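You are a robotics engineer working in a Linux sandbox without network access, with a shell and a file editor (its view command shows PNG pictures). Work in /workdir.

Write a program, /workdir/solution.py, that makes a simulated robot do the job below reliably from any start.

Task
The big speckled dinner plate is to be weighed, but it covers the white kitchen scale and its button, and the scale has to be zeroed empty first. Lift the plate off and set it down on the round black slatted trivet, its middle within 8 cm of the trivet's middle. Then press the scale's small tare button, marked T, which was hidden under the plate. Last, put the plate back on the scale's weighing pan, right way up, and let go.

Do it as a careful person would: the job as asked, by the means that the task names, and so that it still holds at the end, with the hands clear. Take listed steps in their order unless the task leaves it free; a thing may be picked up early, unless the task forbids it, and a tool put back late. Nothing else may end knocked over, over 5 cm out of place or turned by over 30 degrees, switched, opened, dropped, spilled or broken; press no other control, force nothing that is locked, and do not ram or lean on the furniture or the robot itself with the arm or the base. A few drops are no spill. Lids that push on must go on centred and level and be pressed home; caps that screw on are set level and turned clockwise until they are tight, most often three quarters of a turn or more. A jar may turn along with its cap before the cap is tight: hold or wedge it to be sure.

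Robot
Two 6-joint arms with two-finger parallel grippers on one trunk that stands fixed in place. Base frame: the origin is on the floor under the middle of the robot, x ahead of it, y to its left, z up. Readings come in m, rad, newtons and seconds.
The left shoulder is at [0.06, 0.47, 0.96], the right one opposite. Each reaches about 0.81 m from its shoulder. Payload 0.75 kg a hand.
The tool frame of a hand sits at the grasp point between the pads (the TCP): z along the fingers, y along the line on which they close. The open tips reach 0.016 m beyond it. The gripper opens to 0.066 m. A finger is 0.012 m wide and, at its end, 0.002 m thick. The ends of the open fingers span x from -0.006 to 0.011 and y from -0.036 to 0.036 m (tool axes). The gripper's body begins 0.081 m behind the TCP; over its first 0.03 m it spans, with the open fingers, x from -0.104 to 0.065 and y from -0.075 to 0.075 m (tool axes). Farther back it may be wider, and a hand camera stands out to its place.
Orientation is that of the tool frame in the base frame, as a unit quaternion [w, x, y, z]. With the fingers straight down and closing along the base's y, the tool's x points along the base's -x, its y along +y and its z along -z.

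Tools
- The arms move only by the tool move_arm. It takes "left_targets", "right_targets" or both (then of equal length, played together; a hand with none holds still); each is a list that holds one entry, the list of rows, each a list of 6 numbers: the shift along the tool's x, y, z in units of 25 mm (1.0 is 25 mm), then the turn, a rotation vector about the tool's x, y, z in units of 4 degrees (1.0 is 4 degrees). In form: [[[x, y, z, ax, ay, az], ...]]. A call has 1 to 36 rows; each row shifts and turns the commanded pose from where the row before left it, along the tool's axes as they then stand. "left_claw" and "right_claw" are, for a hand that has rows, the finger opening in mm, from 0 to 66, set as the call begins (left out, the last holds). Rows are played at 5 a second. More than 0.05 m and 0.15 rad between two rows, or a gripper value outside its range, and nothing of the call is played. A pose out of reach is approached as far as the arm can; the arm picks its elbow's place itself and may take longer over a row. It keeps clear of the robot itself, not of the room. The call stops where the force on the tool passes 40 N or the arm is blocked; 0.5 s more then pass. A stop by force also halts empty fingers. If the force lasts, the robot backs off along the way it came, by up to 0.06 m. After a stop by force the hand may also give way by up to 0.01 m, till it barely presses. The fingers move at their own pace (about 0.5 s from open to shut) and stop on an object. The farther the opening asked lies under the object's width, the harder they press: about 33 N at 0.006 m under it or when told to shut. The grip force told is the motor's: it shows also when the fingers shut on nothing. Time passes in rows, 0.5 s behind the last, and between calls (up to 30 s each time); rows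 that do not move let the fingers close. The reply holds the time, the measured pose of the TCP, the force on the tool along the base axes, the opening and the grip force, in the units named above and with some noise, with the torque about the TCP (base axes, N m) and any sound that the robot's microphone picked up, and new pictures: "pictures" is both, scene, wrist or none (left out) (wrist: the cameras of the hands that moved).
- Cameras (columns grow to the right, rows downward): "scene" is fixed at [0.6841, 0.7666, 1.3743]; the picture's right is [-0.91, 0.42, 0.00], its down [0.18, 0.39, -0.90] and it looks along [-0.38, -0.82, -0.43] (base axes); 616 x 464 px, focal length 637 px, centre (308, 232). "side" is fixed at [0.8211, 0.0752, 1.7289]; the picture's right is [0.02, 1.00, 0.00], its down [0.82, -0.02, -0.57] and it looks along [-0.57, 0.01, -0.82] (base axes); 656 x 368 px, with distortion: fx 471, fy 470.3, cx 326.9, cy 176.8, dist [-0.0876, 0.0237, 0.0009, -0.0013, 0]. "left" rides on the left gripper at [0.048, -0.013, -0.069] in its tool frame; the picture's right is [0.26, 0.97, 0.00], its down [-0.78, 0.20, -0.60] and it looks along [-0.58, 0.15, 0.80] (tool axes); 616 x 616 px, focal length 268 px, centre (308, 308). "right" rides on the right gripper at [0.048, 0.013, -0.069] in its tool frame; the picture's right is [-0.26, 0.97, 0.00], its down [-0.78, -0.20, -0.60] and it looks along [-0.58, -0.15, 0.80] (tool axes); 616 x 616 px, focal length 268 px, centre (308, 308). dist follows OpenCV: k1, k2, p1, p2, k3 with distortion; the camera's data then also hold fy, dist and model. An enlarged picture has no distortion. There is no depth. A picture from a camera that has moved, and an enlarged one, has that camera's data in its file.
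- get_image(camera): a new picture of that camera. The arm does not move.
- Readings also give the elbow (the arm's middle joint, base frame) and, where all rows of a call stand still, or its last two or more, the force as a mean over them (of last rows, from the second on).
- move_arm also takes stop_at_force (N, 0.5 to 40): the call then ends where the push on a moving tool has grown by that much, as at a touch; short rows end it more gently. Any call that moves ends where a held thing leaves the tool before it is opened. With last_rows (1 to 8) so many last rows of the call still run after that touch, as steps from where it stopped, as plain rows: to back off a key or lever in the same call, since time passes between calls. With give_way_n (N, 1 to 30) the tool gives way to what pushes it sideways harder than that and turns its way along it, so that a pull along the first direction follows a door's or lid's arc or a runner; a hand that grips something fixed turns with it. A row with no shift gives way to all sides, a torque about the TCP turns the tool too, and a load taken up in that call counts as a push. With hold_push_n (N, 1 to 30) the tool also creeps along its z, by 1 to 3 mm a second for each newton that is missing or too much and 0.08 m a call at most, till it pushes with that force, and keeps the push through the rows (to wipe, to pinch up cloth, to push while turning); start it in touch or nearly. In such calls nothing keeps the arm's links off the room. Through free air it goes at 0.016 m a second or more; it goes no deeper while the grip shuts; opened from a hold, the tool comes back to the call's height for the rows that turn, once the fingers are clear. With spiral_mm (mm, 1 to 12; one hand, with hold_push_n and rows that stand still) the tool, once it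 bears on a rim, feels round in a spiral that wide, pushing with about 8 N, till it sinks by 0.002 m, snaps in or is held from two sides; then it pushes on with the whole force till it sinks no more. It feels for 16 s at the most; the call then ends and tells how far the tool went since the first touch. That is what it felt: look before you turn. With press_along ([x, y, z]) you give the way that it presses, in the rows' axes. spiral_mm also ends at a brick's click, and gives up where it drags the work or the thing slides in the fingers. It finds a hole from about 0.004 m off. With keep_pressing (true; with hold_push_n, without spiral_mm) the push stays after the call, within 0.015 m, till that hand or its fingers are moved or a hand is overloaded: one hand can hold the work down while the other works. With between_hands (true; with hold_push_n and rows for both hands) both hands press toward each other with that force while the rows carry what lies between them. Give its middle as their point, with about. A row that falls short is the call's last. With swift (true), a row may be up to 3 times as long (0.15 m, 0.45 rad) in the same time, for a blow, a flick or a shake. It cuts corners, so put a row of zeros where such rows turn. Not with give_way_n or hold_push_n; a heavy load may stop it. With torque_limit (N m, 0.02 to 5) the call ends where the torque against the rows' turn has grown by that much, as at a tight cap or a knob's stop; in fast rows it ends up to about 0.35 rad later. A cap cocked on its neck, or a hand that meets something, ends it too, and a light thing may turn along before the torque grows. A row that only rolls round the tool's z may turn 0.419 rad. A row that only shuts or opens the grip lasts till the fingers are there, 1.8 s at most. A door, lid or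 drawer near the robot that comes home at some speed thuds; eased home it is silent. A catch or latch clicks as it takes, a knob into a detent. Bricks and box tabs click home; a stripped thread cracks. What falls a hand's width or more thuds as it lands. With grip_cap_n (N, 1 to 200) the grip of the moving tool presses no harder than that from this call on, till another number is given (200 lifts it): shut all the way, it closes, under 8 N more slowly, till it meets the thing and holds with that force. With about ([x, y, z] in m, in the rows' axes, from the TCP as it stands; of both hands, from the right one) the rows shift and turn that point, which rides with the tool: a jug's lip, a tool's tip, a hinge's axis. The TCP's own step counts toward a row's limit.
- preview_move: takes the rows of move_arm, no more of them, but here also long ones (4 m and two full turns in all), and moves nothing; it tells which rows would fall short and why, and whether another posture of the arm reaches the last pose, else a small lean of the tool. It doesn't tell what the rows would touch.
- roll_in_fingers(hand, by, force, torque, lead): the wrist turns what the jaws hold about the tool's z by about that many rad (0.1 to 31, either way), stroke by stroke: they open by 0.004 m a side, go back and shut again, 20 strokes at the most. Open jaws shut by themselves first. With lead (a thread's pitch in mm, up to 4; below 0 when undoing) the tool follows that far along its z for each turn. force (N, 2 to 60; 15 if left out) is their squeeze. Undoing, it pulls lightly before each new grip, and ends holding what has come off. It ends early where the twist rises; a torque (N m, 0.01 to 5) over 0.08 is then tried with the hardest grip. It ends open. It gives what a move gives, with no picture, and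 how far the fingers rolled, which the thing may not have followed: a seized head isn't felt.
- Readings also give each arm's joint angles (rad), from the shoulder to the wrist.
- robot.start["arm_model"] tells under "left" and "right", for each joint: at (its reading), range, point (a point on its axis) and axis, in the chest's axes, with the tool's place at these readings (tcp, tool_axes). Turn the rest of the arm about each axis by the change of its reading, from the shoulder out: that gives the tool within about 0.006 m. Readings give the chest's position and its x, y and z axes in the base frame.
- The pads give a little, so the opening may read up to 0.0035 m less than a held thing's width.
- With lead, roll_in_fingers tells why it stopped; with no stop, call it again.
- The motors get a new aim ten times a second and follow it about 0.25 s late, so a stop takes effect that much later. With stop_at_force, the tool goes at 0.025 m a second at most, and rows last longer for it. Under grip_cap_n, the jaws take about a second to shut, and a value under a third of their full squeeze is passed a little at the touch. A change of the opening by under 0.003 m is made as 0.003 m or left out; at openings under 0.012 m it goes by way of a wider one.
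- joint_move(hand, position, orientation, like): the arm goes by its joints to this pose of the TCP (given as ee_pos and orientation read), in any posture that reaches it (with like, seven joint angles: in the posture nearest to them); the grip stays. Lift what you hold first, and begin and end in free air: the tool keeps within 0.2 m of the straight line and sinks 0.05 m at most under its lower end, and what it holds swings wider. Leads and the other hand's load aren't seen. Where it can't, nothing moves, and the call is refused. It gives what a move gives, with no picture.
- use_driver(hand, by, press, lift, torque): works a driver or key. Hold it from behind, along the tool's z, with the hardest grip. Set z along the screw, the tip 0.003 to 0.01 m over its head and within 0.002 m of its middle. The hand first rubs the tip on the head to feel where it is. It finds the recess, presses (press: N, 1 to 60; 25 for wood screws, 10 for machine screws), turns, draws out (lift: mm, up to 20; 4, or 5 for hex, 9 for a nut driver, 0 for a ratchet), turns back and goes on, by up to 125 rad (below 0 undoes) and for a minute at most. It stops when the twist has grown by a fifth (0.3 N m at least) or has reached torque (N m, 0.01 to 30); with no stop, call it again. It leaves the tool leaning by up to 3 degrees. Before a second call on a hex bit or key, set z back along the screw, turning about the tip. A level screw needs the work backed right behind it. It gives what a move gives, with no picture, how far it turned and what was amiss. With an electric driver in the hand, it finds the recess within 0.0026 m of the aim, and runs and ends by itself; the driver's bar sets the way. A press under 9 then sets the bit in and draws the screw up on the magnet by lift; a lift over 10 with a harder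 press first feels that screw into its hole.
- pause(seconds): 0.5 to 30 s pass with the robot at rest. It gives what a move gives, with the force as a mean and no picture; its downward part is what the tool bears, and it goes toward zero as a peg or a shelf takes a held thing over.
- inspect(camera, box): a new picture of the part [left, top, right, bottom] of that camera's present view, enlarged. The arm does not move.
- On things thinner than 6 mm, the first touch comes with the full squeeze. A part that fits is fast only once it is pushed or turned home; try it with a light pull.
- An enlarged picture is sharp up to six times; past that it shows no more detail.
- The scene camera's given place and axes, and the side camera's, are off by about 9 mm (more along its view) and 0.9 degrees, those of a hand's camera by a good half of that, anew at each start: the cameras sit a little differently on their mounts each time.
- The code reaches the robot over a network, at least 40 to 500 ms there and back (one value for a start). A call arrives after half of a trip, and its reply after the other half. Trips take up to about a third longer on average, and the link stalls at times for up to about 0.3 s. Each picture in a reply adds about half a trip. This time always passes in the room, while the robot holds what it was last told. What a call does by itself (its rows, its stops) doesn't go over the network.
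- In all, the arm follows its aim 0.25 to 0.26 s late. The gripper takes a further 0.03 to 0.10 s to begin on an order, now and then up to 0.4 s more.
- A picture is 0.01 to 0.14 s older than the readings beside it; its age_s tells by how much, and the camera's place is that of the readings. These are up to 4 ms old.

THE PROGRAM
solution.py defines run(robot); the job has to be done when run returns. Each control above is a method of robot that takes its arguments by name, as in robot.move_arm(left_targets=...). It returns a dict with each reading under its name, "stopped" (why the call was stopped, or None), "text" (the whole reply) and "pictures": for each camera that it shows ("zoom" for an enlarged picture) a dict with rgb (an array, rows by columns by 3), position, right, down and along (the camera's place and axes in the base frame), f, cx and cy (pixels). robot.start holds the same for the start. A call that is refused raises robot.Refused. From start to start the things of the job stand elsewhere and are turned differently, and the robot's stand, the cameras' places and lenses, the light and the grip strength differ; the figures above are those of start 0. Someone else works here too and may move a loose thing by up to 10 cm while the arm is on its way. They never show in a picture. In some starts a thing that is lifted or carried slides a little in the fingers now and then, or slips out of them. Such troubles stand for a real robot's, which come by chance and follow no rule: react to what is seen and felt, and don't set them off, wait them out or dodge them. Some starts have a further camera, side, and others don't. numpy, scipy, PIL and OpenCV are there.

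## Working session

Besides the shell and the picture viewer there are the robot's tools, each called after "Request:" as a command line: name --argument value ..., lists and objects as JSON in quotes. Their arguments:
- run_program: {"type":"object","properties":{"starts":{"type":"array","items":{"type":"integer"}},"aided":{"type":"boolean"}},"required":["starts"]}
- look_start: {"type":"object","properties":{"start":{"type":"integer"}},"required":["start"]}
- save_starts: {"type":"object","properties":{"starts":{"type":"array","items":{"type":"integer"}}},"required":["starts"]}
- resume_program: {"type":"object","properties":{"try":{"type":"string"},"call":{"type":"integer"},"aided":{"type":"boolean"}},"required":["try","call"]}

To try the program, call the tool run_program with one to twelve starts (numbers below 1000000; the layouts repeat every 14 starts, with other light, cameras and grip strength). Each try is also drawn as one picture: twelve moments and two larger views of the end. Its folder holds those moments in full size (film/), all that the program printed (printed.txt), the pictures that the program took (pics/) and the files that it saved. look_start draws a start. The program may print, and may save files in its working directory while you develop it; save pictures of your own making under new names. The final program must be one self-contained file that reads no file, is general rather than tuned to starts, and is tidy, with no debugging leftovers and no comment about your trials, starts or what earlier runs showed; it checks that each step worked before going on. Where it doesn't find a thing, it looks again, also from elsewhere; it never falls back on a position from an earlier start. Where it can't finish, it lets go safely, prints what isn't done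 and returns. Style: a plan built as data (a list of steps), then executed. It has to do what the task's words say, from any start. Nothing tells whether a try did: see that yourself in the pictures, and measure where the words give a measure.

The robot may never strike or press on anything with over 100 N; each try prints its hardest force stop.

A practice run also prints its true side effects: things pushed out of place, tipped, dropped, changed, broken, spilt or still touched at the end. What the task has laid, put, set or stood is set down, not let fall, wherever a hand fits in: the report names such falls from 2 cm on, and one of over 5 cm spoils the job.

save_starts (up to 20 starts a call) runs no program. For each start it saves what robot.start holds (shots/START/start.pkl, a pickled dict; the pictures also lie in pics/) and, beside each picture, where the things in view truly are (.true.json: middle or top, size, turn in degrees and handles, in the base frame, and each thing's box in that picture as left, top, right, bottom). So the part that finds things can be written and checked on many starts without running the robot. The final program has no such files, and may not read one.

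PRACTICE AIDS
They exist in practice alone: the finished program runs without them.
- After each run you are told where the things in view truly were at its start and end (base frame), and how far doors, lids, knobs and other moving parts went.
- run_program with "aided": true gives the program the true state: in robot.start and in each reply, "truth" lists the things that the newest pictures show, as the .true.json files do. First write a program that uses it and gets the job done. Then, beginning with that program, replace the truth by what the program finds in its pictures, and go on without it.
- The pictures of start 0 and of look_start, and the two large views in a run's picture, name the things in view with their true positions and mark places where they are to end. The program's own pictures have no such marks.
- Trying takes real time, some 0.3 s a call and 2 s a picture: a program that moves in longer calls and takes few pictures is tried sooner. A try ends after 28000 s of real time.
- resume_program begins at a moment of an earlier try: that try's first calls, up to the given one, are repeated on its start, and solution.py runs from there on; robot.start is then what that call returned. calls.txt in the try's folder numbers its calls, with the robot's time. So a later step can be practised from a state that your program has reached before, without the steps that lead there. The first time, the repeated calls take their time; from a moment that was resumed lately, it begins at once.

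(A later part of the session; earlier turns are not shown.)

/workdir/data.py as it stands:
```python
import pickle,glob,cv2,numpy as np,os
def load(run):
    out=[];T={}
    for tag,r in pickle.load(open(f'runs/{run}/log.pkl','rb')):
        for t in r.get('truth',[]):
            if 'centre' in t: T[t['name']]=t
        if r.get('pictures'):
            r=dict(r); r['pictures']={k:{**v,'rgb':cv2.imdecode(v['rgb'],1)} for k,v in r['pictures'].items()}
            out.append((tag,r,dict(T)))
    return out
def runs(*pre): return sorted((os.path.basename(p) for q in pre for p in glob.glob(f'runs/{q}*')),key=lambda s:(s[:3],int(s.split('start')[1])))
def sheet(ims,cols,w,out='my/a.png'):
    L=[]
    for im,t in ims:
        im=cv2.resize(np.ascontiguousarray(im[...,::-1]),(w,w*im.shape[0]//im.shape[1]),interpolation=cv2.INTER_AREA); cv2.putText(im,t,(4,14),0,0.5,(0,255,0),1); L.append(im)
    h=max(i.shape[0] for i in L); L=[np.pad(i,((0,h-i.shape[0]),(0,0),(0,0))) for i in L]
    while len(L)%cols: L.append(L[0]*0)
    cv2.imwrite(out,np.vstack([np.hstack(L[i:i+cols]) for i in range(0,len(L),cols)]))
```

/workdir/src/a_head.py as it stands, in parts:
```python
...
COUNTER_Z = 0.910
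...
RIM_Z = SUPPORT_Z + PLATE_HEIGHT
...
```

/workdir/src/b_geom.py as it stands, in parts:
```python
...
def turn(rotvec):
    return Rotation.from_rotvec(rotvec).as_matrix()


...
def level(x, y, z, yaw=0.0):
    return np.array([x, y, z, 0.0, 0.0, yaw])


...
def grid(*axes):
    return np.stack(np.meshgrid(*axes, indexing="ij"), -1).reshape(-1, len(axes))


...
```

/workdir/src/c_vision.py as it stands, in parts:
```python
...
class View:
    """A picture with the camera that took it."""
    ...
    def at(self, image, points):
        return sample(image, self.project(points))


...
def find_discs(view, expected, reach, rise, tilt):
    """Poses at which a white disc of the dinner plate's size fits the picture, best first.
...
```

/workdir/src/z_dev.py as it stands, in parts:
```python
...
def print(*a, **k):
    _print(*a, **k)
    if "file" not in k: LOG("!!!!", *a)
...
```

```bash
cd /workdir && cat src/e_job.py src/z_dev.py
```

```text
# ---------------------------------------------------------------- the job

VIEWPOINTS = np.array([[0.31, -0.19, 1.28], [0.27, -0.15, 1.27], [0.33, -0.27, 1.31], [0.24, -0.24, 1.33]])
WORK_AREA = np.array([[0.44, -0.15, SUPPORT_Z], [0.44, 0.20, SUPPORT_Z]])
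SIDE_POSTURE = [1.1, 0.0, 0.0, 2.4, 1.6, -0.8, 0.4]      # forearm rolled so that the jaws close vertically
GRASP_PITCH, CARRY_PITCH, PRESS_PITCH = np.radians([24, 13, 60])
WIDE, AROUND_RIM, LOOSE, SHUT = 0.066, 0.024, 0.014, 0.0
RIM_IN_JAWS = np.array([0.0, 0.006, -0.015])             # the rim's edge in tool axes, before shutting
FINGERTIP = np.array([0.0, 0.0, 0.016])
CARRY_CLEARANCE = 0.012
ON_COUNTER = [0.05, 0.05, 0.002, 0.005, 0.005, 0.3]      # leeway of the scale's pose


def hand_axes(yaw, pitch):
    """Fingers along this heading and pitched down, one above the other, the camera on the right."""
    along = np.cos(pitch) * heading(yaw) - np.sin(pitch) * UP
    right = heading(yaw - np.pi / 2)
    return np.column_stack([right, np.cross(along, right), along])


def underside(plate):
    """Height of the lowest point of the plate."""
    return min(placed(plate, CIRCLE * FOOT_RADIUS - PLATE_HEIGHT * UP)[:, 2].min(),
               placed(plate, RIM)[:, 2].min() - 0.004)


class Job:
    """The actions. Things' poses are the observer's; link leads from there to the hand's readings."""

    def __init__(self, robot):
        self.hand, self.observer = Arm(robot, "left"), Observer(Arm(robot, "right"))
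        self.plate = self.trivet = self.scale = None
        self.link, self.scale_link = np.zeros(3), None
        self.yaw, self.upright = 0.0, np.eye(3)
        self.view = None
        self.ready = self.at_rim = self.tared = False

    # Looking

    def survey(self):
        for place in VIEWPOINTS:
            self.observer.aim(place, *WORK_AREA)
            plate = self.observer.first_sight(level(0.45, 0.05, RIM_Z), 0.36)
            trivet = find_trivet(self.observer.look()) if plate is not None else None
            if trivet is None:
                continue
            self.observer.aim(place, *sorted([trivet, plate], key=lambda pose: pose[1]))
            self.plate, self.trivet = self.observer.first_sight(plate, 0.12), trivet
            if self.plate is not None:
                self.scale = self.plate - PLATE_HEIGHT * np.r_[UP, 0, 0, 0]
                return
        raise Trouble("the plate and the trivet are not in sight")

    def watch(self, what, find, insist=True):
        """Find something with the observer; if it must be seen, from other viewpoints too."""
        for place in [None, *VIEWPOINTS]:
            if place is not None:
                self.observer.aim(place, *WORK_AREA)
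            self.view = self.observer.look()
            found = find(self.view)
            if found is not None or not insist:
                return found
        raise Trouble(f"the {what} is not in sight")

    def see_plate(self, insist=True):
        def find(view):
            poses = find_discs(view, self.plate, 0.05, 0.04, 15)
            if not poses and not self.hand.loaded:
                poses = find_discs(view, level(0.45, 0.05, RIM_Z), 0.4, 0.04, 20)
            return next((pose for pose in poses if pose[2] > COUNTER_Z + 0.01), None)

        plate = self.watch("plate", find, insist)
        if plate is not None:
            self.plate = plate

    def see_scale(self):
        """Update the scale's pose. Where the plate hides it, it is where it was last seen."""
        scale = self.watch("scale", lambda view: find_scale(view, self.scale, 0.15, ON_COUNTER),
                           insist=gap(self.plate, self.scale) > 0.16)
        self.scale = self.scale if scale is None else scale

    def see_trivet(self):
        """Update the trivet's pose. Where the plate hides it, it is where it was last seen."""
        trivet = self.watch("trivet", find_trivet, insist=gap(self.plate, self.trivet) > 0.16)
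        self.trivet = self.trivet if trivet is None else trivet

    def trivet_place(self):
        """A little toward the robot and away from the scale, which leaves room for the fingers."""
        trivet = find_trivet(self.view)
        self.trivet = self.trivet if trivet is None else trivet
        return self.trivet[:3] + [-0.012, 0, 0] + 0.008 * unit((self.trivet - self.scale)[:3])

    def pan_place(self):
        return placed(self.scale, PAN_ON_SCALE - [0.005, 0, 0])

    def plate_rests_at(self, middle, within):
        self.see_plate()
        flat = tilt_of(self.plate) < 3.5 and abs(self.plate[2] - RIM_Z) < 0.009
        return flat and gap(self.plate, middle) < within and not self.at_rim

    def plate_on_trivet(self):
        return self.plate_rests_at(self.trivet, 0.045)

    def plate_on_pan(self):
        return self.plate_rests_at(placed(self.scale, PAN_ON_SCALE), 0.02)

    # The hand

    def heading_for(self, centre):
        """As straight ahead as the arm's reach and the trunk allow."""
        for yaw in np.radians(np.arange(-5, -65, -5)):
            wrist = centre[:3] - 0.29 * heading(yaw)
            if gap(wrist, self.hand.shoulder) < 0.545 and wrist[0] > 0.10:
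                break
        return yaw

    def ready_hand(self):
        """Turn the hand sideways and calibrate its camera on the fingertips, with the plate behind them."""
        hand = self.hand
        hand.swing_to(self.plate[:3] + [-0.085, -0.03, 0.145], hand_axes(*np.radians([-15, 52])), SIDE_POSTURE)
        hand.grip(WIDE)
        hand.camera_offset = np.zeros(3)
        hand.camera_offset = camera_offset(hand.look(), hand.position, hand.axes, hand.opening)
        self.ready = True

    def reach_rim(self):
        """Bring the open jaws round the near rim, finding the rim anew as they come closer."""
        hand = self.hand
        self.see_plate()
        seen, self.yaw = self.plate, self.heading_for(self.plate)
        ahead, expected = heading(self.yaw), seen + np.r_[self.link, 0, 0, 0]
        hand.settle(expected[:3] - 0.19 * ahead + 0.11 * UP, hand_axes(self.yaw, GRASP_PITCH), 0.012, opening=WIDE)
        rims = find_discs(hand.look(), expected, 0.08, 0.05, 12)
        if not rims:
            raise Trouble("the hand does not see the plate")
        rim = rims[0]
        self.upright = turn(np.r_[(rim - seen)[3:5], 0])
        axes = self.upright @ turn(ahead * (ahead[:2] @ seen[3:5])) @ hand_axes(self.yaw, GRASP_PITCH)

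        def short_of_rim(distance):
            return placed(rim, -PLATE_RADIUS * ahead) - axes @ RIM_IN_JAWS - distance * axes[:, 2]

        hand.move(short_of_rim(0.085) + 0.01 * UP, axes, opening=AROUND_RIM)
        for distance in (0.062, 0.037):
            hand.settle(short_of_rim(distance), axes, 0.004, step=0.012)
            rim = refit_rim(hand.look(), rim, ahead)
            if rim is None:
                raise Trouble("the plate is not where it was")
        self.see_plate()
        if gap(self.plate, seen) > 0.008:
            raise Trouble("the plate has moved")
        self.link = rim[:3] - self.plate[:3]
        self.scale_link = self.link if self.scale_link is None else self.scale_link
        self.at_rim = True
        hand.move(short_of_rim(0.02), axes, step=0.008)
        hand.move(short_of_rim(0.0), axes, step=0.008, free=False)

    def check_hold(self):
        if self.hand.opening < 0.001:
            self.hand.loaded = False
            raise Trouble("the plate is not in the fingers")

    def near_edge(self):
        return placed(self.plate, -PLATE_RADIUS * heading(self.yaw))

    def lift_plate(self):
        hand = self.hand
        hand.grip(SHUT, 4)
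        self.check_hold()
        hand.loaded = True
        height = SUPPORT_Z + CARRY_CLEARANCE + 0.045 - self.near_edge()[2]
        hand.settle(hand.position + height * UP, self.upright @ hand_axes(self.yaw, CARRY_PITCH), 0.006, step=0.01)
        self.check_hold()
        ahead = heading(self.yaw)
        self.plate = self.plate + np.r_[(height - 0.02) * UP, -0.17 * ahead[1], 0.17 * ahead[0], 0]
        self.see_plate()

    def steer(self, centre, yaw, clearance, step=0.02):
        """Move the held plate's middle to this place, its underside this far above the supports."""
        hand, swing = self.hand, turn(UP * (yaw - self.yaw))
        centre = np.r_[centre[:2], self.plate[2] + SUPPORT_Z + clearance - underside(self.plate)]
        lever = (self.plate[:3] - self.near_edge()) * (1 + RIM_IN_JAWS[2] / PLATE_RADIUS)
        self.link = hand.position + lever - self.plate[:3]
        self.yaw, self.upright = yaw, swing @ self.upright @ swing.T
        self.plate = np.r_[centre, swing @ self.plate[3:]]
        hand.move(centre + self.link - swing @ lever, self.upright @ hand_axes(yaw, CARRY_PITCH),
                  step=step, free=clearance > 0.005)
        self.check_hold()

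    def carry_plate(self, place):
        """Carry it low along the counter's front, clear of the crockery behind, to above the place."""
        start, first_yaw, goal = self.plate[:2], self.yaw, place()
        lane = min(start[0], goal[0]) - 0.012
        for share in (0.0, 0.5, 1.0):
            yaw = first_yaw + share * (self.heading_for(goal) - first_yaw)
            self.steer([lane, start[1] + share * (goal[1] - start[1])], yaw, CARRY_CLEARANCE)
            if share == 0.5:
                self.see_plate(insist=False)
                goal = place()
        for _ in range(3):
            self.steer(goal, self.heading_for(goal), CARRY_CLEARANCE, step=0.012)
            self.see_plate()
            goal = place()
            if gap(self.plate, goal) < 0.01:
                return
        raise Trouble("the plate does not get to its place")

    def lower_plate(self):
        """Lower till the plate's far side bears, then ease its near side down on the lower finger."""
        hand, hanging = self.hand, tilt_of(self.plate)
        touching = hand.position - (underside(self.plate) - SUPPORT_Z) * UP
        for beyond in (0.006, 0.012, 0.018, 0.026):
            hand.move(touching - beyond * UP, self.upright @ hand_axes(self.yaw, CARRY_PITCH),
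                      step=0.005, free=False)
            self.check_hold()
            self.see_plate()
            if tilt_of(self.plate) < hanging - 0.8:
                break
            hanging = max(hanging, tilt_of(self.plate))
        rim_z = underside(self.plate) + PLATE_HEIGHT
        edge = hand.position + hand.axes @ [0.0, -0.004, RIM_IN_JAWS[2]] - (self.near_edge()[2] - rim_z) * UP
        axes = self.upright @ hand_axes(self.yaw, GRASP_PITCH)
        hand.grip(LOOSE, 2)
        hand.loaded = False
        self.plate = level(self.plate[0], self.plate[1], rim_z)
        hand.move(edge - axes @ RIM_IN_JAWS, axes, step=0.005, free=False)

    def leave_rim(self):
        """Draw the open jaws off the rim along its slope, then up and away."""
        hand = self.hand
        hand.grip(AROUND_RIM, 2)
        start, axes = hand.position, hand.axes
        back = -(self.upright @ hand_axes(self.yaw, np.radians(19)))[:, 2]
        for distance in (0.008, 0.018, 0.032, 0.055):
            hand.move(start + distance * back, axes, step=0.008)
        self.at_rim = False
        hand.move(hand.position + 0.02 * back + 0.08 * UP, axes)

    def reach_button(self):
        """Bring the shut fingertips just above the tare button."""
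        hand, axes = self.hand, hand_axes(np.radians(-10), PRESS_PITCH)
        expected = self.scale + np.r_[self.scale_link, 0, 0, 0]
        hand.settle(placed(expected, BUTTON_ON_SCALE) + [0.0, 0.04, 0.14], axes, 0.015, opening=WIDE)
        scale = find_scale(hand.look(), expected, 0.06, [0.05, 0.05, 0.03, 0.1, 0.1, 0.3])
        if scale is None:
            raise Trouble("the hand does not see the bare scale")
        button = placed(scale, BUTTON_ON_SCALE)
        for height in (0.05, 0.03):
            hand.settle(button + height * UP - axes @ FINGERTIP, axes, 0.004, opening=SHUT)
            button = find_button(hand.look(), button, 0.016)
            if button is None:
                raise Trouble("the button is not where it was")
        hand.settle(button + 0.014 * UP - axes @ FINGERTIP, axes, 0.002, step=0.006)

    def press_button(self):
        hand = self.hand
        down = np.r_[hand.command[1].T @ -UP / 0.025, 0, 0, 0]
        hand.play([(0.003 * down).tolist()] * 12, stop_at_force=8)
        clicked = "click" in hand.reply["text"]
        hand.play([(0.002 * down).tolist()] * 2 + STILL * 2)
        clicked |= "click" in hand.reply["text"]
        hand.play([(-0.025 * down).tolist()] * 5)
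        hand.rest()
        self.tared = clicked

    def clear_hand(self):
        hand = self.hand
        if self.at_rim:
            self.leave_rim()
        position = np.r_[hand.position[:2], max(hand.position[2], RIM_Z + self.link[2] + 0.12)]
        hand.move(position)
        hand.grip(WIDE, 1)

    def let_go(self):
        """After trouble: set down whatever is held, and take the hand clear."""
        if self.hand.loaded and self.hand.opening >= 0.001:
            self.see_plate()
            self.lower_plate()
        self.hand.loaded = False
        self.clear_hand()


def make_plan(job):
    """The steps in their order: the aim, the actions that reach it, and the check that they did."""
    def move_plate(place):
        return [job.reach_rim, job.lift_plate, partial(job.carry_plate, place), job.lower_plate, job.leave_rim]

    return [
        Step("find the plate and the trivet", [job.survey, job.ready_hand], lambda: job.ready),
        Step("set the plate down on the trivet", [job.see_trivet, *move_plate(job.trivet_place)],
             job.plate_on_trivet),
        Step("press the tare button", [job.see_scale, job.reach_button, job.press_button], lambda: job.tared),
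        Step("put the plate back on the pan", [job.see_scale, *move_plate(job.pan_place), job.clear_hand],
             job.plate_on_pan),
    ]


def attempt(robot, job, step):
    """One go at a step. Tells whether its aim is reached."""
    try:
        try:
            for action in step.actions:
                action()
        except (Trouble, robot.Refused) as trouble:
            print(f"While trying to {step.aim}: {trouble}")
            job.let_go()
        return step.check()
    except (Trouble, robot.Refused) as trouble:
        print(f"After trying to {step.aim}: {trouble}")
        return False


def run(robot):
    job = Job(robot)
    plan = make_plan(job)
    for number, step in enumerate(plan):
        if not any(attempt(robot, job, step) for _ in range(5)):
            print("Not done: " + "; ".join(step.aim for step in plan[number:]))
            return
    print("Done: the plate is back on the zeroed scale.")


# ======== development wrapper
import pickle, sys, time, traceback
np.set_printoptions(precision=4, suppress=True, linewidth=220)
_LOG = []
def LOG(*a):
    with open("dev.txt", "a") as f: print(*a, file=f)
class Spy:
    def __init__(s, robot): s._r = robot; s.start = robot.start; s.Refused = robot.Refused; s.n = 0; s.T = {}
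    def __getattr__(s, name):
        def call(**kw):
            r = getattr(s._r, name)(**kw); s.n += 1
            f = sys._getframe(1); names = []
            while f is not None:
                if isinstance(f.f_locals.get("self"), Job): names.append(f.f_code.co_name)
                f = f.f_back
            tag = ">".join(n for n in names[::-1] if n != "watch")
            side = kw.get("camera") or kw.get("hand") or ("left" if "left_targets" in kw else "right")
            tr = ""
            for t in r.get("truth", []):
                if "centre" in t and t["name"] in ("dinner plate", "trivet", "kitchen scale"):
                    v = (t["centre"], t.get("tilt"), t.get("yaw"))
                    if s.T.get(t["name"]) != v: tr += f" {t['name'].split()[-1]}={v}"
                    s.T[t["name"]] = v
            extra = [l for l in r["text"].split("\n") if l.startswith(("heard", "note"))]
            if name == "get_image": LOG(f"{s.n} {tag} PIC {side}{tr}")
            else: LOG(f"{s.n} t={r['clock']:.1f} {tag} {side[0]} {r[side+'_ee_pos']} w={r[side+'_grip_width']} gf={r[side+'_grip_force']} F={r[side+'_ft_force']} {r['stopped'] or ''} {extra or ''}{tr}")
            q = dict(r)
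            if "pictures" in q: q["pictures"] = {k: {**v, "rgb": cv2.imencode(".png", v["rgb"])[1]} for k, v in q["pictures"].items()}
            q["n"] = s.n
            _LOG.append((tag, q))
            return r
        return call
_move = Arm.move
def _logged_move(self, position, axes=None, **kw):
    axes0 = self.axes if axes is None else axes
    _move(self, position, axes, **kw)
    if self.side == "left": LOG(f"      err={((self.position-position)*1000).round(1)} rot={np.degrees(rotvec(self.axes@axes0.T)).round(1)} lag={(self.lag()*1000).round()}")
Arm.move = _logged_move
def _spy_fn(name):
    fn = globals()[name]
    def w(*a, **k):
        out = fn(*a, **k); o = out[0] if isinstance(out, list) and out else out
        LOG(f"      {name} ->", o if o is None or len(o) < 6 else f"{o[:3]} {np.degrees(o[3:]).round(1)}"); return out
    globals()[name] = w
for _n in ("find_discs", "refit_rim", "find_trivet", "find_scale", "camera_offset"): _spy_fn(_n)
_run, _print = run, print
def print(*a, **k):
    _print(*a, **k)
    if "file" not in k: LOG("!!!!", *a)
def run(robot):
    try: _run(Spy(robot))
    finally: pickle.dump(_LOG, open("log.pkl", "wb"))
```

```bash
cd /workdir && cat rep.py lg.sh shown.py; python rep.py 012; ./lg.sh 012_start24 24 52
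```

```text
import sys,re,glob,pickle,numpy as np
from data import runs
for run in runs(*sys.argv[1:]):
    L=open(f'runs/{run}/dev.txt').read().split('\n'); out=[]; last={}; gf=0; tilt=0; zmax=0
    for l in L:
        m=re.match(r'(\d+) (?:t=\S+ )?(\S+)',l)
        if l.startswith('!!!!') and 'Done' not in l: out.append('!'+l[5:90])
        if not m: continue
        for name,c,t,y in re.findall(r'(plate|scale|trivet)=\(\[([^]]*)\], ([^,]*), ([^)]*)\)',l):
            c=np.array(eval(c)); y=float(y)
            if name=='plate':
                tilt=max(tilt,float(t)); zmax=max(zmax,c[2])
                if name in last and not re.search('carry|lift|lower',m[2]) and np.linalg.norm(c-last[name][0])>0.0035: out.append(f'{m[1]}:{m[2][:12]}:plate{((c-last[name][0])*1000).round().astype(int).tolist()}')
            elif name in last and (np.linalg.norm(c-last[name][0])>0.0025 or abs(y-last[name][1])>1.5): out.append(f'{m[1]}:{m[2][:12]}:{name}{((c-last[name][0])*1000).round().astype(int).tolist()}{y-last[name][1]:+.0f}')
            last[name]=(c,y)
        g=re.search(r'gf=(\S+)',l)
        if g: gf=max(gf,float(g[1]))
        if 'stopped' in l and 'press_button' not in l: out.append(f'{m[1]}:STOP '+l[l.index('stopped'):][:80])
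    n=re.findall(r'^(\d+) ','\n'.join(L),re.M)[-1]
    print(run,f'n={n} gf={gf:.0f} tilt={tilt:.0f} z={zmax}',' '.join(out))
#!/bin/bash
# lg.sh run from to [width]   (call numbers)
awk -v a=$2 -v b=$3 '/^[0-9]+ /{n=$1} n>=a&&n<=b' runs/$1/dev.txt | sed -E 's/ +/ /g; s/ F=\[[^]]*\]//; s/ lag=.*//; s/(carry_plate|lower_plate|lift_plate|reach_rim)>see_plate/\1>see/' | awk '/^ (err|find|refit)/{printf "%s",$0;next}{printf "\n%s",$0}' | cut -c1-${4:-210}; echo
import sys
from data import *
# shown.py run cols width crop(y0:y1:x0:x1 or -) n n n
D={r['n']:(tag,r) for tag,r,T in load(sys.argv[1])}
c=[0,616,0,616] if sys.argv[4]=='-' else [int(v) for v in sys.argv[4].split(':')]
sheet([(list(D[int(n)][1]['pictures'].values())[0]['rgb'][c[0]:c[1],c[2]:c[3]],n+' '+D[int(n)][0]) for n in sys.argv[5:]],int(sys.argv[2]),int(sys.argv[3]))
012_start20 n=89 gf=30 tilt=12 z=0.974 
012_start21 n=88 gf=34 tilt=7 z=0.974 
012_start22 n=88 gf=34 tilt=8 z=0.973 
012_start23 n=91 gf=28 tilt=13 z=0.965 
012_start24 n=168 gf=22 tilt=13 z=0.969 !Not done: set the plate down on the trivet; press the tare button; put the plate back
012_start25 n=89 gf=22 tilt=18 z=0.967 
012_start26 n=88 gf=25 tilt=14 z=0.97 36:leave_rim:plate[-5, 4, 0]
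012_start27 n=89 gf=34 tilt=9 z=0.975 
012_start28 n=89 gf=32 tilt=8 z=0.978 
012_start29 n=87 gf=24 tilt=13 z=0.965 
012_start30 n=90 gf=34 tilt=9 z=0.973 38:leave_rim:plate[-8, 1, 0]
012_start31 n=88 gf=24 tilt=13 z=0.973 

24 t=39.2 carry_plate>steer l [0.211, 0.1987, 1.0001] w=0.004 gf=20.7 plate=([0.313, 0.204, 0.969], 12, -90.0) err=[-1.3 -0.8 4.3] rot=[-0.8 -0.1 0. ]
25 t=41.5 carry_plate>steer l [0.2182, 0.095, 0.9959] w=0.004 gf=20.8 plate=([0.316, 0.071, 0.964], 12, -107.0) err=[ 0.1 -0.7 -4.2] rot=[ 0.6 -0.1 -0. ]
26 carry_plate>see PIC right find_discs -> [0.3169 0.071 0.9746] [ 4.7 11.8 -0. ] find_trivet -> [ 0.34 -0.05 0.928] [0. 0. 0.]
27 t=44.7 carry_plate>steer l [0.2307, -0.0084, 0.9913] w=0.004 gf=21.2 plate=([0.316, -0.06, 0.96], 12, -125.0) err=[-0.1 0.3 -2.7] rot=[ 0.2 -0.1 0. ]
28 t=46.1 carry_plate>steer l [0.2424, -0.0086, 0.9911] w=0.004 gf=21.3 plate=([0.328, -0.06, 0.96], 12, -125.0) err=[-0.3 -0.2 -0.2] rot=[ 0.4 -0.1 -0.1]
29 carry_plate>see PIC right find_discs -> [ 0.3274 -0.0589 0.9714] [ 6.5 9.6 -0. ] find_trivet -> None
30 t=49.0 lower_plate l [0.2436, -0.0094, 0.978] w=0.0037 gf=20.7 plate=([0.33, -0.061, 0.95], 10, -125.0) err=[ 1.2 -0.8 4.7] rot=[-0.4 -0.3 -0.1]
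31 lower_plate>see PIC right find_discs -> [ 0.3291 -0.0598 0.9619] [ 5. 8.5 -0. ]
32 t=51.1 lower_plate l [0.2436, -0.0092, 0.9791] w=0.0141 gf=1.0 plate=([0.329, -0.06, 0.948], 9, -125.0)
33 t=54.4 lower_plate l [0.2452, -0.0133, 0.9549] w=0.0136 gf=0.3 plate=([0.329, -0.063, 0.938], 1, -124.0) trivet=([0.343, -0.052, 0.919], 1, -94.0) err=[-0. -2.5 -0.6] rot=[ 0. -0.1 -0.3]
34 t=55.8 leave_rim l [0.2459, -0.0136, 0.9551] w=0.024 gf=0.4 plate=([0.328, -0.063, 0.938], 4, -123.0) trivet=([0.342, -0.052, 0.919], 4, -93.0)
35 t=57.0 leave_rim l [0.2406, -0.0082, 0.954] w=0.0238 gf=0.1 plate=([0.327, -0.063, 0.937], 6, -123.0) trivet=([0.342, -0.052, 0.919], 6, -93.0) err=[ 0.6 0.5 -3.4] rot=[0.6 0.2 0.1]
36 t=58.5 leave_rim l [0.2329, -0.0024, 0.9607] w=0.0238 gf=0.7 plate=([0.327, -0.063, 0.938], 3, -124.0) trivet=([0.342, -0.052, 0.919], 3, -93.0) err=[0.2 0.2 0.3] rot=[-0. -0.2 -0.2]
37 t=60.0 leave_rim l [0.2222, 0.0061, 0.965] w=0.0238 gf=0.1 plate=([0.326, -0.062, 0.938], 4, -124.0) trivet=([0.342, -0.052, 0.919], 4, -93.0) err=[-0.2 0.1 0.6] rot=[-0.2 -0.1 -0.3]
38 t=61.6 leave_rim l [0.2054, 0.0196, 0.9723] w=0.0238 gf=0.1 plate=([0.324, -0.063, 0.936], 8, -123.0) trivet=([0.342, -0.053, 0.919], 8, -93.0) err=[-0.1 -0.5 1.1] rot=[ 0.1 -0.2 -0.1]
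39 t=63.5 leave_rim l [0.1906, 0.0333, 1.0609] w=0.0238 gf=0.0  err=[-0.1 1.4 2.8] rot=[-0.2 0.2 0.2]
40 plate_on_trivet>plate_rests_at>see_plate PIC right find_discs -> [ 0.3204 -0.0611 0.9493] [ 1.4 -6.7 0. ]
41 see_trivet PIC right find_trivet -> None
42 reach_rim>see PIC right find_discs -> [ 0.3203 -0.0611 0.9493] [ 1.5 -6.8 0. ]
43 t=67.1 reach_rim l [0.1754, 0.0604, 1.0553] w=0.066 gf=0.0  err=[-1. -0.1 -0.9] rot=[-0.1 -0. -0. ]
44 reach_rim PIC left find_discs -> [ 0.3181 -0.0704 0.958 ] [ 2.5 -9.9 0. ]
45 t=69.5 reach_rim l [0.1906, 0.0501, 0.993] w=0.0238 gf=0.1  err=[-0.1 -0.8 3.4] rot=[-0.5 -0.1 -0.2]
46 t=71.2 reach_rim l [0.206, 0.0359, 0.9696] w=0.0238 gf=0.1  err=[-0.7 -1. -1.3] rot=[ 0. 0.2 -0.2]
47 reach_rim PIC left refit_rim -> [ 0.3147 -0.0732 0.9545] [ 2.3 -9.7 -0. ]
48 t=73.8 reach_rim l [0.2206, 0.0188, 0.9581] w=0.0238 gf=0.1  err=[-0.1 -0. 0.2] rot=[ 0. 0.2 -0.2]
49 reach_rim PIC left refit_rim -> [ 0.3135 -0.0726 0.9543] [ 2.4 -9.6 -0. ]
50 reach_rim>see PIC right find_discs -> [ 0.3203 -0.0611 0.9495] [ 1.3 -6.9 0. ]
51 t=77.3 reach_rim l [0.2313, 0.0084, 0.9507] w=0.0238 gf=0.2  err=[-0. -0.7 -0.9] rot=[0.1 0. 0.2]
52 t=78.9 reach_rim l [0.2452, -0.0023, 0.9447] w=0.0238 gf=0.1  err=[-0.1 0.8 0.6] rot=[-0.3 0. -0.1]
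```

```bash
cd /workdir && ls runs/012_start24 runs/012_start24/film; head -c 2500 runs/012_start24/printed.txt; head -5 runs/012_start24/dev.txt; python shown.py 012_start24 2 600 - 29 40 44 47
```

```text
runs/012_start24:
calls.txt
dev.txt
film
film.png
log.pkl
pics
printed.txt
solution.py

runs/012_start24/film:
00_0s.png
01_17s.png
02_34s.png
03_54s.png
04_71s.png
05_89s.png
06_107s.png
07_130s.png
08_154s.png
09_181s.png
10_214s.png
11_241s.png
Not done: set the plate down on the trivet; press the tare button; put the plate back on the pan
1 t=2.5 survey r [0.3699, -0.1621, 1.2353] w=0.066 gf=0.1 F=[8.4, 7.4, 7.6]   plate=([0.399, 0.205, 0.939], 0, -90.0) scale=([0.421, 0.205, 0.919], 0, -90.0) trivet=([0.343, -0.052, 0.919], 0, -94.0)
2 survey PIC right
      find_discs -> [0.402  0.1955 0.939 ] [-1.5 -0.5 -0. ]
3 survey PIC right
      find_trivet -> [ 0.3425 -0.05    0.928 ] [0. 0. 0.]
```

View /workdir/my/a.png

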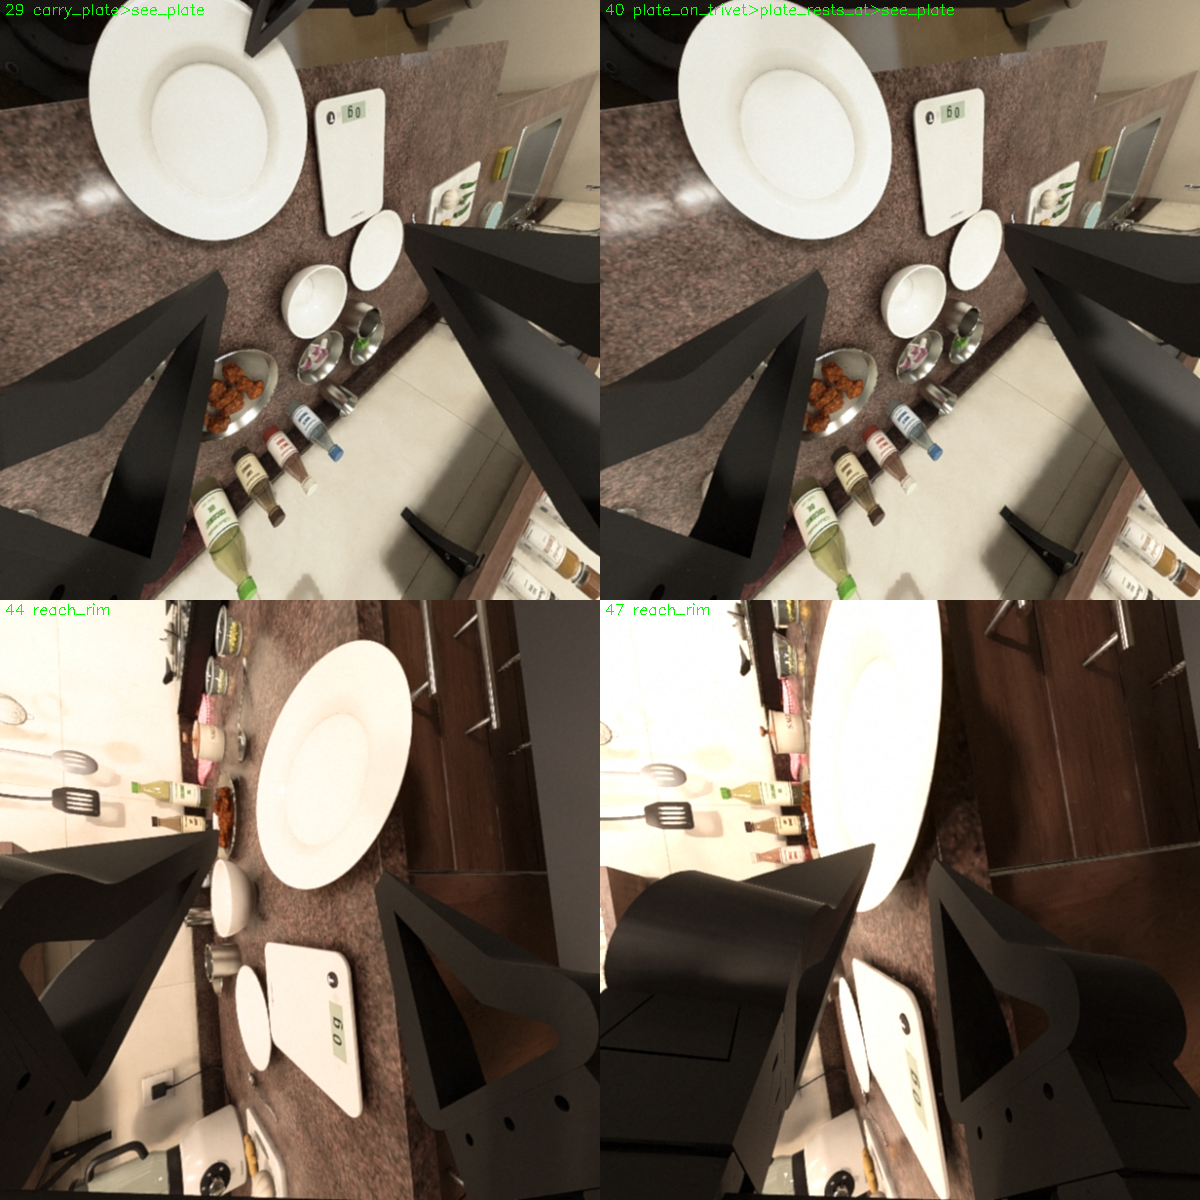

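```bash
cd /workdir && cat data.py vt.py; python shown.py 012_start24 2 700 0:330:100:430 2 5 22 26; for i in $(seq 0 13); do python - <<EOF
import json,glob
f=sorted(glob.glob('shots/$i/pics/*scene.true.json'))
d=json.load(open(f[0]))
T=d if isinstance(d,list) else d.get('things',d)
print($i,[(t['name'],t.get('centre'),t.get('yaw')) for t in T if t['name'] in('dinner plate','trivet','kitchen scale')])
EOF
done
```

```text
import pickle,glob,cv2,numpy as np,os
def load(run):
    out=[];T={}
    for tag,r in pickle.load(open(f'runs/{run}/log.pkl','rb')):
        for t in r.get('truth',[]):
            if 'centre' in t: T[t['name']]=t
        if r.get('pictures'):
            r=dict(r); r['pictures']={k:{**v,'rgb':cv2.imdecode(v['rgb'],1)} for k,v in r['pictures'].items()}
            out.append((tag,r,dict(T)))
    return out
def runs(*pre): return sorted((os.path.basename(p) for q in pre for p in glob.glob(f'runs/{q}*')),key=lambda s:(s[:3],int(s.split('start')[1])))
def sheet(ims,cols,w,out='my/a.png'):
    L=[]
    for im,t in ims:
        im=cv2.resize(np.ascontiguousarray(im[...,::-1]),(w,w*im.shape[0]//im.shape[1]),interpolation=cv2.INTER_AREA); cv2.putText(im,t,(4,14),0,0.5,(0,255,0),1); L.append(im)
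    h=max(i.shape[0] for i in L); L=[np.pad(i,((0,h-i.shape[0]),(0,0),(0,0))) for i in L]
    while len(L)%cols: L.append(L[0]*0)
    cv2.imwrite(out,np.vstack([np.hstack(L[i:i+cols]) for i in range(0,len(L),cols)]))
exec(''.join(open(f'src/{n}.py').read() for n in ('a_head','b_geom','c_vision')))
from data import *
import time
np.set_printoptions(precision=3,suppress=True,linewidth=200)
def draw(view,pose,outline,im=None,col=(255,0,0)):
    im=view.rgb.astype(np.uint8).copy() if im is None else im
    if pose is not None:
        for u in view.project(placed(pose,outline))[::2]: cv2.circle(im,(int(round(u[0])),int(round(u[1]))),1,col,-1)
    return im
def levelled(data):
    """yield (tag, view, truth) of observer pictures, levelled on the first"""
    for tag,r,T in data:
        if tag[:3]!='obs': continue
        v=View(list(r['pictures'].values())[0]); c=np.array(T['dinner plate']['centre'])
        if tag=='obs_start':
            p=find_discs(v,c,0.1,(RIM_Z-0.045,RIM_Z+0.045),10)[0]
            C=turn([-p[3],-p[4],0]); cc=v.position+C@(p[:3]-v.position); shift=np.r_[c[:2],RIM_Z]-cc
        v.axes=C@v.axes; v.position=v.position+shift
        yield tag,v,T
0 [('dinner plate', [0.449, 0.255, 0.939], -90.0), ('trivet', None, -36.0), ('kitchen scale', [0.471, 0.255, 0.919], -90.0), ('trivet', [0.446, -0.076, 0.919], -36.0)]
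1 [('dinner plate', [0.449, 0.205, 0.939], -90.0), ('trivet', None, 11.0), ('trivet', [0.394, -0.056, 0.919], 11.0), ('kitchen scale', [0.471, 0.205, 0.919], -90.0)]
2 [('dinner plate', [0.449, 0.255, 0.939], -90.0), ('trivet', None, -114.0), ('kitchen scale', [0.471, 0.255, 0.919], -90.0)]
3 [('dinner plate', [0.499, 0.155, 0.939], -90.0), ('trivet', None, -122.0), ('trivet', [0.481, -0.085, 0.919], -122.0), ('kitchen scale', [0.521, 0.155, 0.919], -90.0)]
4 [('dinner plate', [0.399, 0.255, 0.939], -90.0), ('trivet', None, 63.0), ('kitchen scale', [0.421, 0.255, 0.919], -90.0), ('trivet', [0.356, 0.033, 0.919], 63.0)]
5 [('dinner plate', [0.399, 0.205, 0.939], -90.0), ('trivet', None, -87.0), ('kitchen scale', [0.421, 0.205, 0.919], -90.0), ('trivet', [0.39, 0.004, 0.919], -87.0)]
6 [('dinner plate', [0.399, 0.055, 0.939], -90.0), ('trivet', None, 14.0), ('trivet', [0.395, -0.168, 0.919], 14.0), ('kitchen scale', [0.421, 0.055, 0.919], -90.0)]
7 [('dinner plate', [0.449, 0.205, 0.939], -90.0), ('trivet', None, 25.0), ('kitchen scale', [0.471, 0.205, 0.919], -90.0), ('trivet', [0.438, -0.067, 0.919], 25.0)]
8 [('dinner plate', [0.449, 0.205, 0.939], -90.0), ('trivet', None, -100.0), ('kitchen scale', [0.471, 0.205, 0.919], -90.0), ('trivet', [0.456, -0.066, 0.919], -100.0)]
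9 [('dinner plate', [0.399, 0.205, 0.939], -90.0), ('trivet', None, 127.0), ('kitchen scale', [0.421, 0.205, 0.919], -90.0), ('trivet', [0.377, -0.042, 0.919], 127.0)]
10 [('dinner plate', [0.399, 0.205, 0.939], -90.0), ('trivet', None, -93.0), ('kitchen scale', [0.421, 0.205, 0.919], -90.0), ('trivet', [0.343, -0.052, 0.919], -93.0)]
11 [('dinner plate', [0.449, 0.205, 0.939], -90.0), ('trivet', None, 93.0), ('trivet', [0.424, -0.015, 0.919], 93.0), ('kitchen scale', [0.471, 0.205, 0.919], -90.0)]
12 [('dinner plate', [0.499, 0.205, 0.939], -90.0), ('trivet', None, -70.0), ('kitchen scale', [0.521, 0.205, 0.919], -90.0), ('trivet', [0.48, -0.214, 0.919], -70.0)]
13 [('dinner plate', [0.449, 0.205, 0.939], -90.0), ('trivet', None, -174.0), ('kitchen scale', [0.471, 0.205, 0.919], -90.0), ('trivet', [0.429, -0.111, 0.919], -174.0)]Traceback (most recent call last):
  File "/workdir/shown.py", line 6, in <module>
    sheet([(list(D[int(n)][1]['pictures'].values())[0]['rgb'][c[0]:c[1],c[2]:c[3]],n+' '+D[int(n)][0]) for n in sys.argv[5:]],int(sys.argv[2]),int(sys.argv[3]))
                 ~^^^^^^^^
KeyError: 22
```

View /workdir/my/a.png

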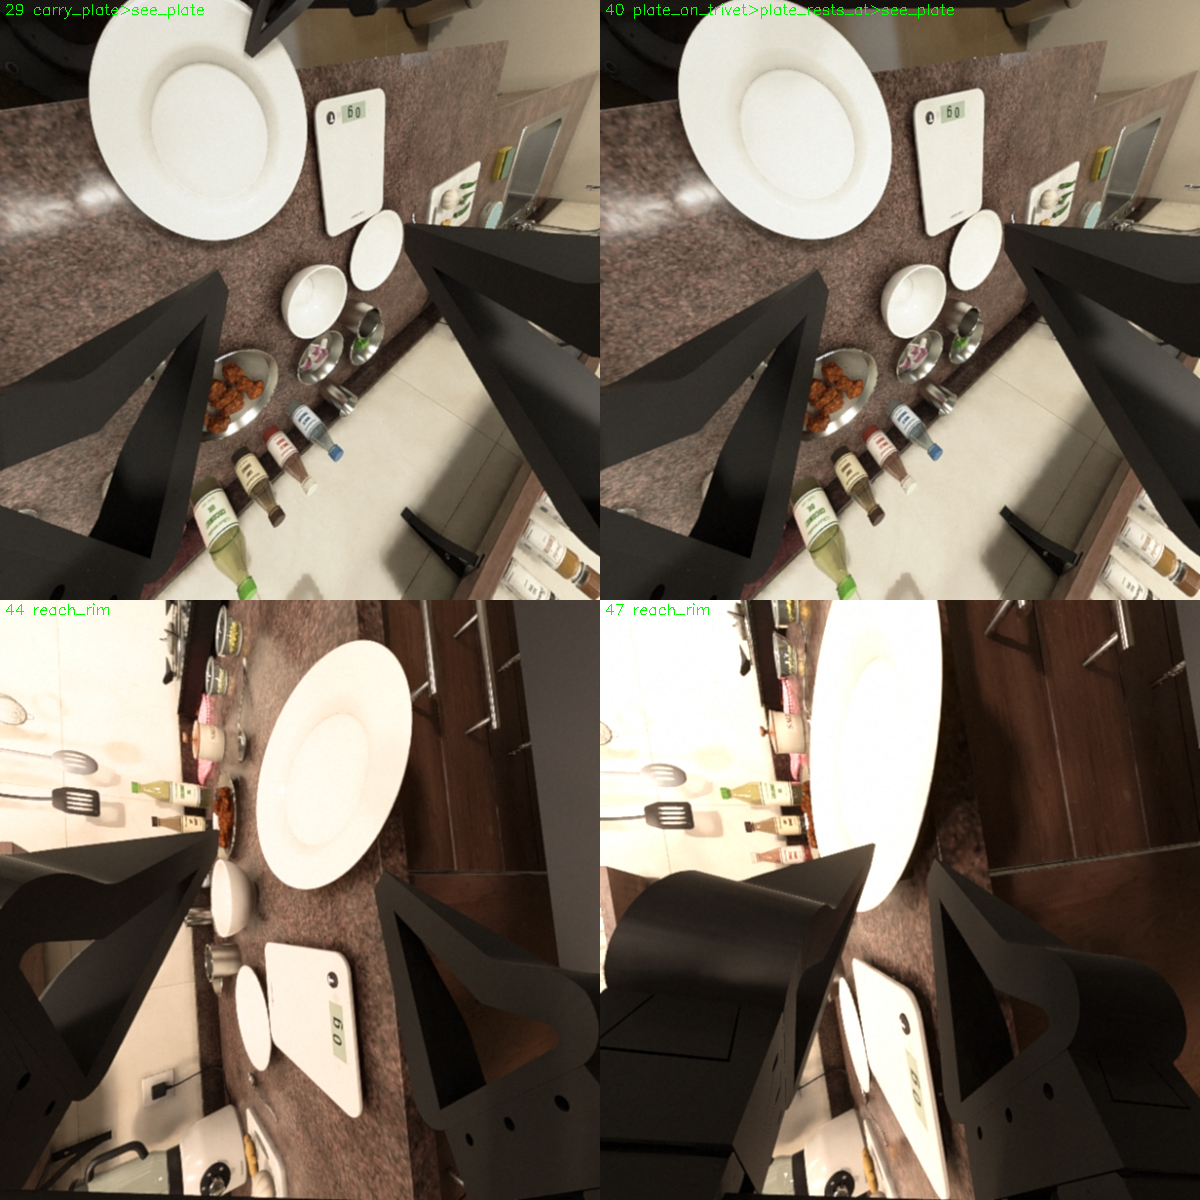

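```bash
cd /workdir && python shown.py 012_start24 2 560 0:300:100:400 3 5 && python - <<'EOF'
import cv2,numpy as np
a=cv2.imread('my/a.png'); a=(255*(a/255.)**0.6).astype(np.uint8); cv2.imwrite('my/a.png',a)
EOF
```

```text
(no output)
```

View /workdir/my/a.png

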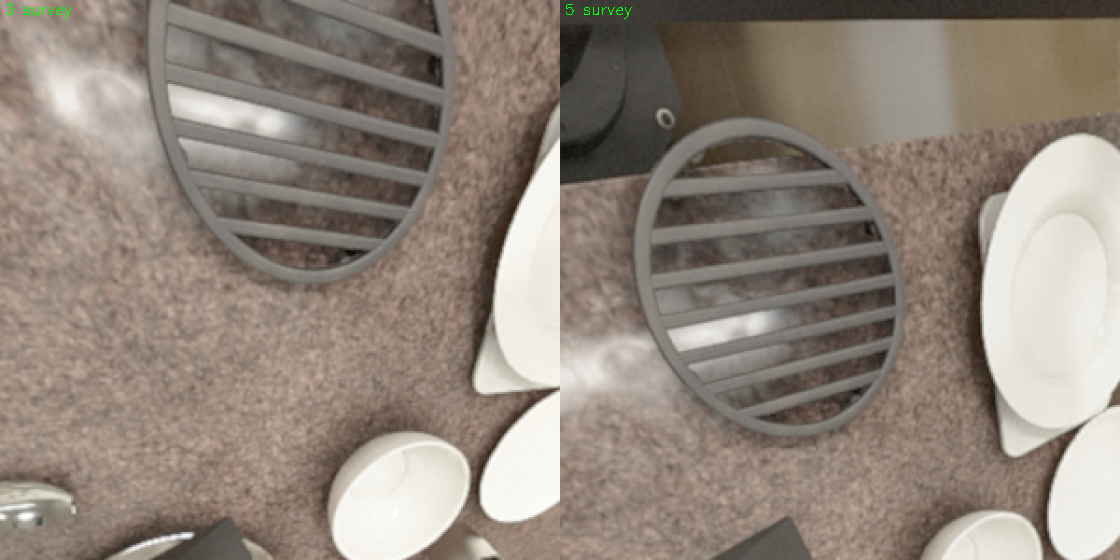

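```bash
cd /workdir && ./lg.sh 012_start26 28 40 170; ./lg.sh 012_start30 30 42 170; cat > t9.py <<'EOF'
from vt import *
ims=[]
for run in runs('012'):
    D=load(run); tag,r,T=[d for d in D if d[0]=='survey'][-1]
    v=View(list(r['pictures'].values())[0]); c=np.array(T['dinner plate']['centre'])
    p=[p for p in find_discs(v,level(*c[:2],RIM_Z),0.1,0.06,10)][0]
    C=turn([-p[3],-p[4],0]); cc=v.position+C@(p[:3]-v.position); v.axes=C@v.axes; v.position=v.position+np.r_[c[:2],RIM_Z]-cc
    xs,ys=c[0]+np.arange(-0.22,0.1,0.001),np.arange(-0.35,0.35,0.001)
    P=grid(xs,ys,[COUNTER_Z]); im=np.stack([np.nan_to_num(v.at(v.rgb[...,k],P)).reshape(len(xs),-1) for k in range(3)],-1).astype(np.uint8)
    for k in (70,80,90,100): im[k,::8]=(255,255,0)
    ims.append((im[::-1,::-1].copy(),run))
sheet(ims,3,520)
EOF
python t9.py
```

```text
28 t=34.6 carry_plate>steer l [0.3872, -0.1596, 0.9851] w=0.0036 gf=24.9 plate=([0.464, -0.224, 0.958], 12, -130.0) err=[ 0.5 0.4 -0.6] rot=[ 0.3 -0.1 0.2]
29 carry_plate>see PIC right find_discs -> [ 0.4543 -0.2396 0.9703] [ 7.3 8.7 -0. ] find_trivet -> None
30 t=36.8 lower_plate l [0.3892, -0.1588, 0.9735] w=0.0034 gf=24.8 plate=([0.466, -0.224, 0.95], 10, -130.0) err=[2. 0.8 5.3] rot=[-0.8 -0.1 0.2]
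31 lower_plate>see PIC right plate=([0.466, -0.224, 0.949], 10, -130.0) find_discs -> [ 0.4566 -0.2391 0.9621] [ 5.7 7.7 -0. ]
32 t=38.3 lower_plate l [0.39, -0.1579, 0.9733] w=0.0146 gf=0.6 plate=([0.466, -0.224, 0.947], 8, -131.0)
33 t=41.4 lower_plate l [0.3917, -0.159, 0.9441] w=0.0144 gf=0.1 plate=([0.466, -0.224, 0.939], 0, -131.0) err=[ 1.2 1.5 -7.6] rot=[0.7 0.2 0.1]
34 t=42.5 leave_rim l [0.392, -0.1595, 0.9438] w=0.0244 gf=0.1 
35 t=43.7 leave_rim l [0.39, -0.1533, 0.9393] w=0.0251 gf=1.4 plate=([0.464, -0.222, 0.939], 0, -132.0) err=[ 3.5 0.9 -6.9] rot=[ 0.6 -0.2 0. ]
36 t=44.9 leave_rim l [0.38, -0.1478, 0.9404] w=0.0245 gf=0.4 plate=([0.459, -0.218, 0.939], 0, -131.0) err=[ 0.3 -0.3 -8.7] rot=[0.6 0.3 0. ]
37 t=46.3 leave_rim l [0.37, -0.1381, 0.9525] w=0.0244 gf=0.1  err=[-0.1 0. -0.7] rot=[-0.1 0.1 0.2]
38 t=47.7 leave_rim l [0.3541, -0.1219, 0.9609] w=0.0244 gf=0.1  err=[-0.3 0.9 0.9] rot=[ 0. 0.1 -0.3]
39 t=49.3 leave_rim l [0.339, -0.1077, 1.0465] w=0.0244 gf=0.0  err=[-1.4 0.9 -0.3] rot=[0.3 0. 0.1]
40 plate_on_trivet>plate_rests_at>see_plate PIC right find_discs -> [ 0.4486 -0.2319 0.9514] [-0.5 -0.3 -0. ]


30 t=44.4 carry_plate>steer l [0.3068, -0.0031, 0.963] w=0.0026 gf=33.2 plate=([0.394, -0.033, 0.957], 6, -88.0) err=[ 0.6 -0.6 -0.6] rot=[ 0.3 -0.1 -0. ]
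31 carry_plate>see PIC right find_discs -> [ 0.4064 -0.0363 0.9673] [2.1 5.6 0. ] find_trivet -> None
32 t=46.5 lower_plate l [0.3077, -0.0056, 0.9482] w=0.0026 gf=32.6 plate=([0.395, -0.036, 0.944], 5, -89.0) err=[ 0.9 -2.5 4.4] rot=[-0.3 -0.5 -0.3]
33 lower_plate>see PIC right find_discs -> [ 0.4065 -0.0399 0.9545] [1.2 4.4 0. ]
34 t=48.4 lower_plate l [0.3078, -0.0059, 0.9483] w=0.0147 gf=0.7 plate=([0.394, -0.036, 0.941], 3, -88.0)
35 t=51.4 lower_plate l [0.312, -0.0057, 0.932] w=0.0147 gf=0.4 plate=([0.395, -0.036, 0.939], 0, -89.0) err=[ 1.4 -0.1 -8.9] rot=[ 1.4 0.1 -0.1]
36 t=52.7 leave_rim l [0.3126, -0.0056, 0.9315] w=0.0237 gf=0.1 
37 t=53.7 leave_rim l [0.3063, -0.0025, 0.9292] w=0.024 gf=1.0 plate=([0.394, -0.036, 0.939], 0, -89.0) err=[ 1. 2.4 -5.5] rot=[0.8 0.2 0.6]
38 t=54.9 leave_rim l [0.2966, -0.0033, 0.9299] w=0.0237 gf=0.2 plate=([0.386, -0.035, 0.939], 0, -88.0) err=[ 0.4 0.7 -8.8] rot=[1.1 0. 0.3]
39 t=56.4 leave_rim l [0.2826, -0.0032, 0.9431] w=0.0237 gf=0.1  err=[-0.8 -0.4 -1.2] rot=[ 0.1 -0. -0.5]
40 t=57.8 leave_rim l [0.2628, -0.0002, 0.9523] w=0.0237 gf=0.1  err=[ 0.4 0.5 -1.2] rot=[0.1 0.2 0.2]
41 t=59.4 leave_rim l [0.2436, 0.0002, 1.043] w=0.0237 gf=0.0  err=[-1. -1.4 2.7] rot=[ 0.3 -0.1 -0.3]
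42 plate_on_trivet>plate_rests_at>see_plate PIC right find_discs -> [ 0.3969 -0.0386 0.9496] [-0.3 -0.2 0. ]
```

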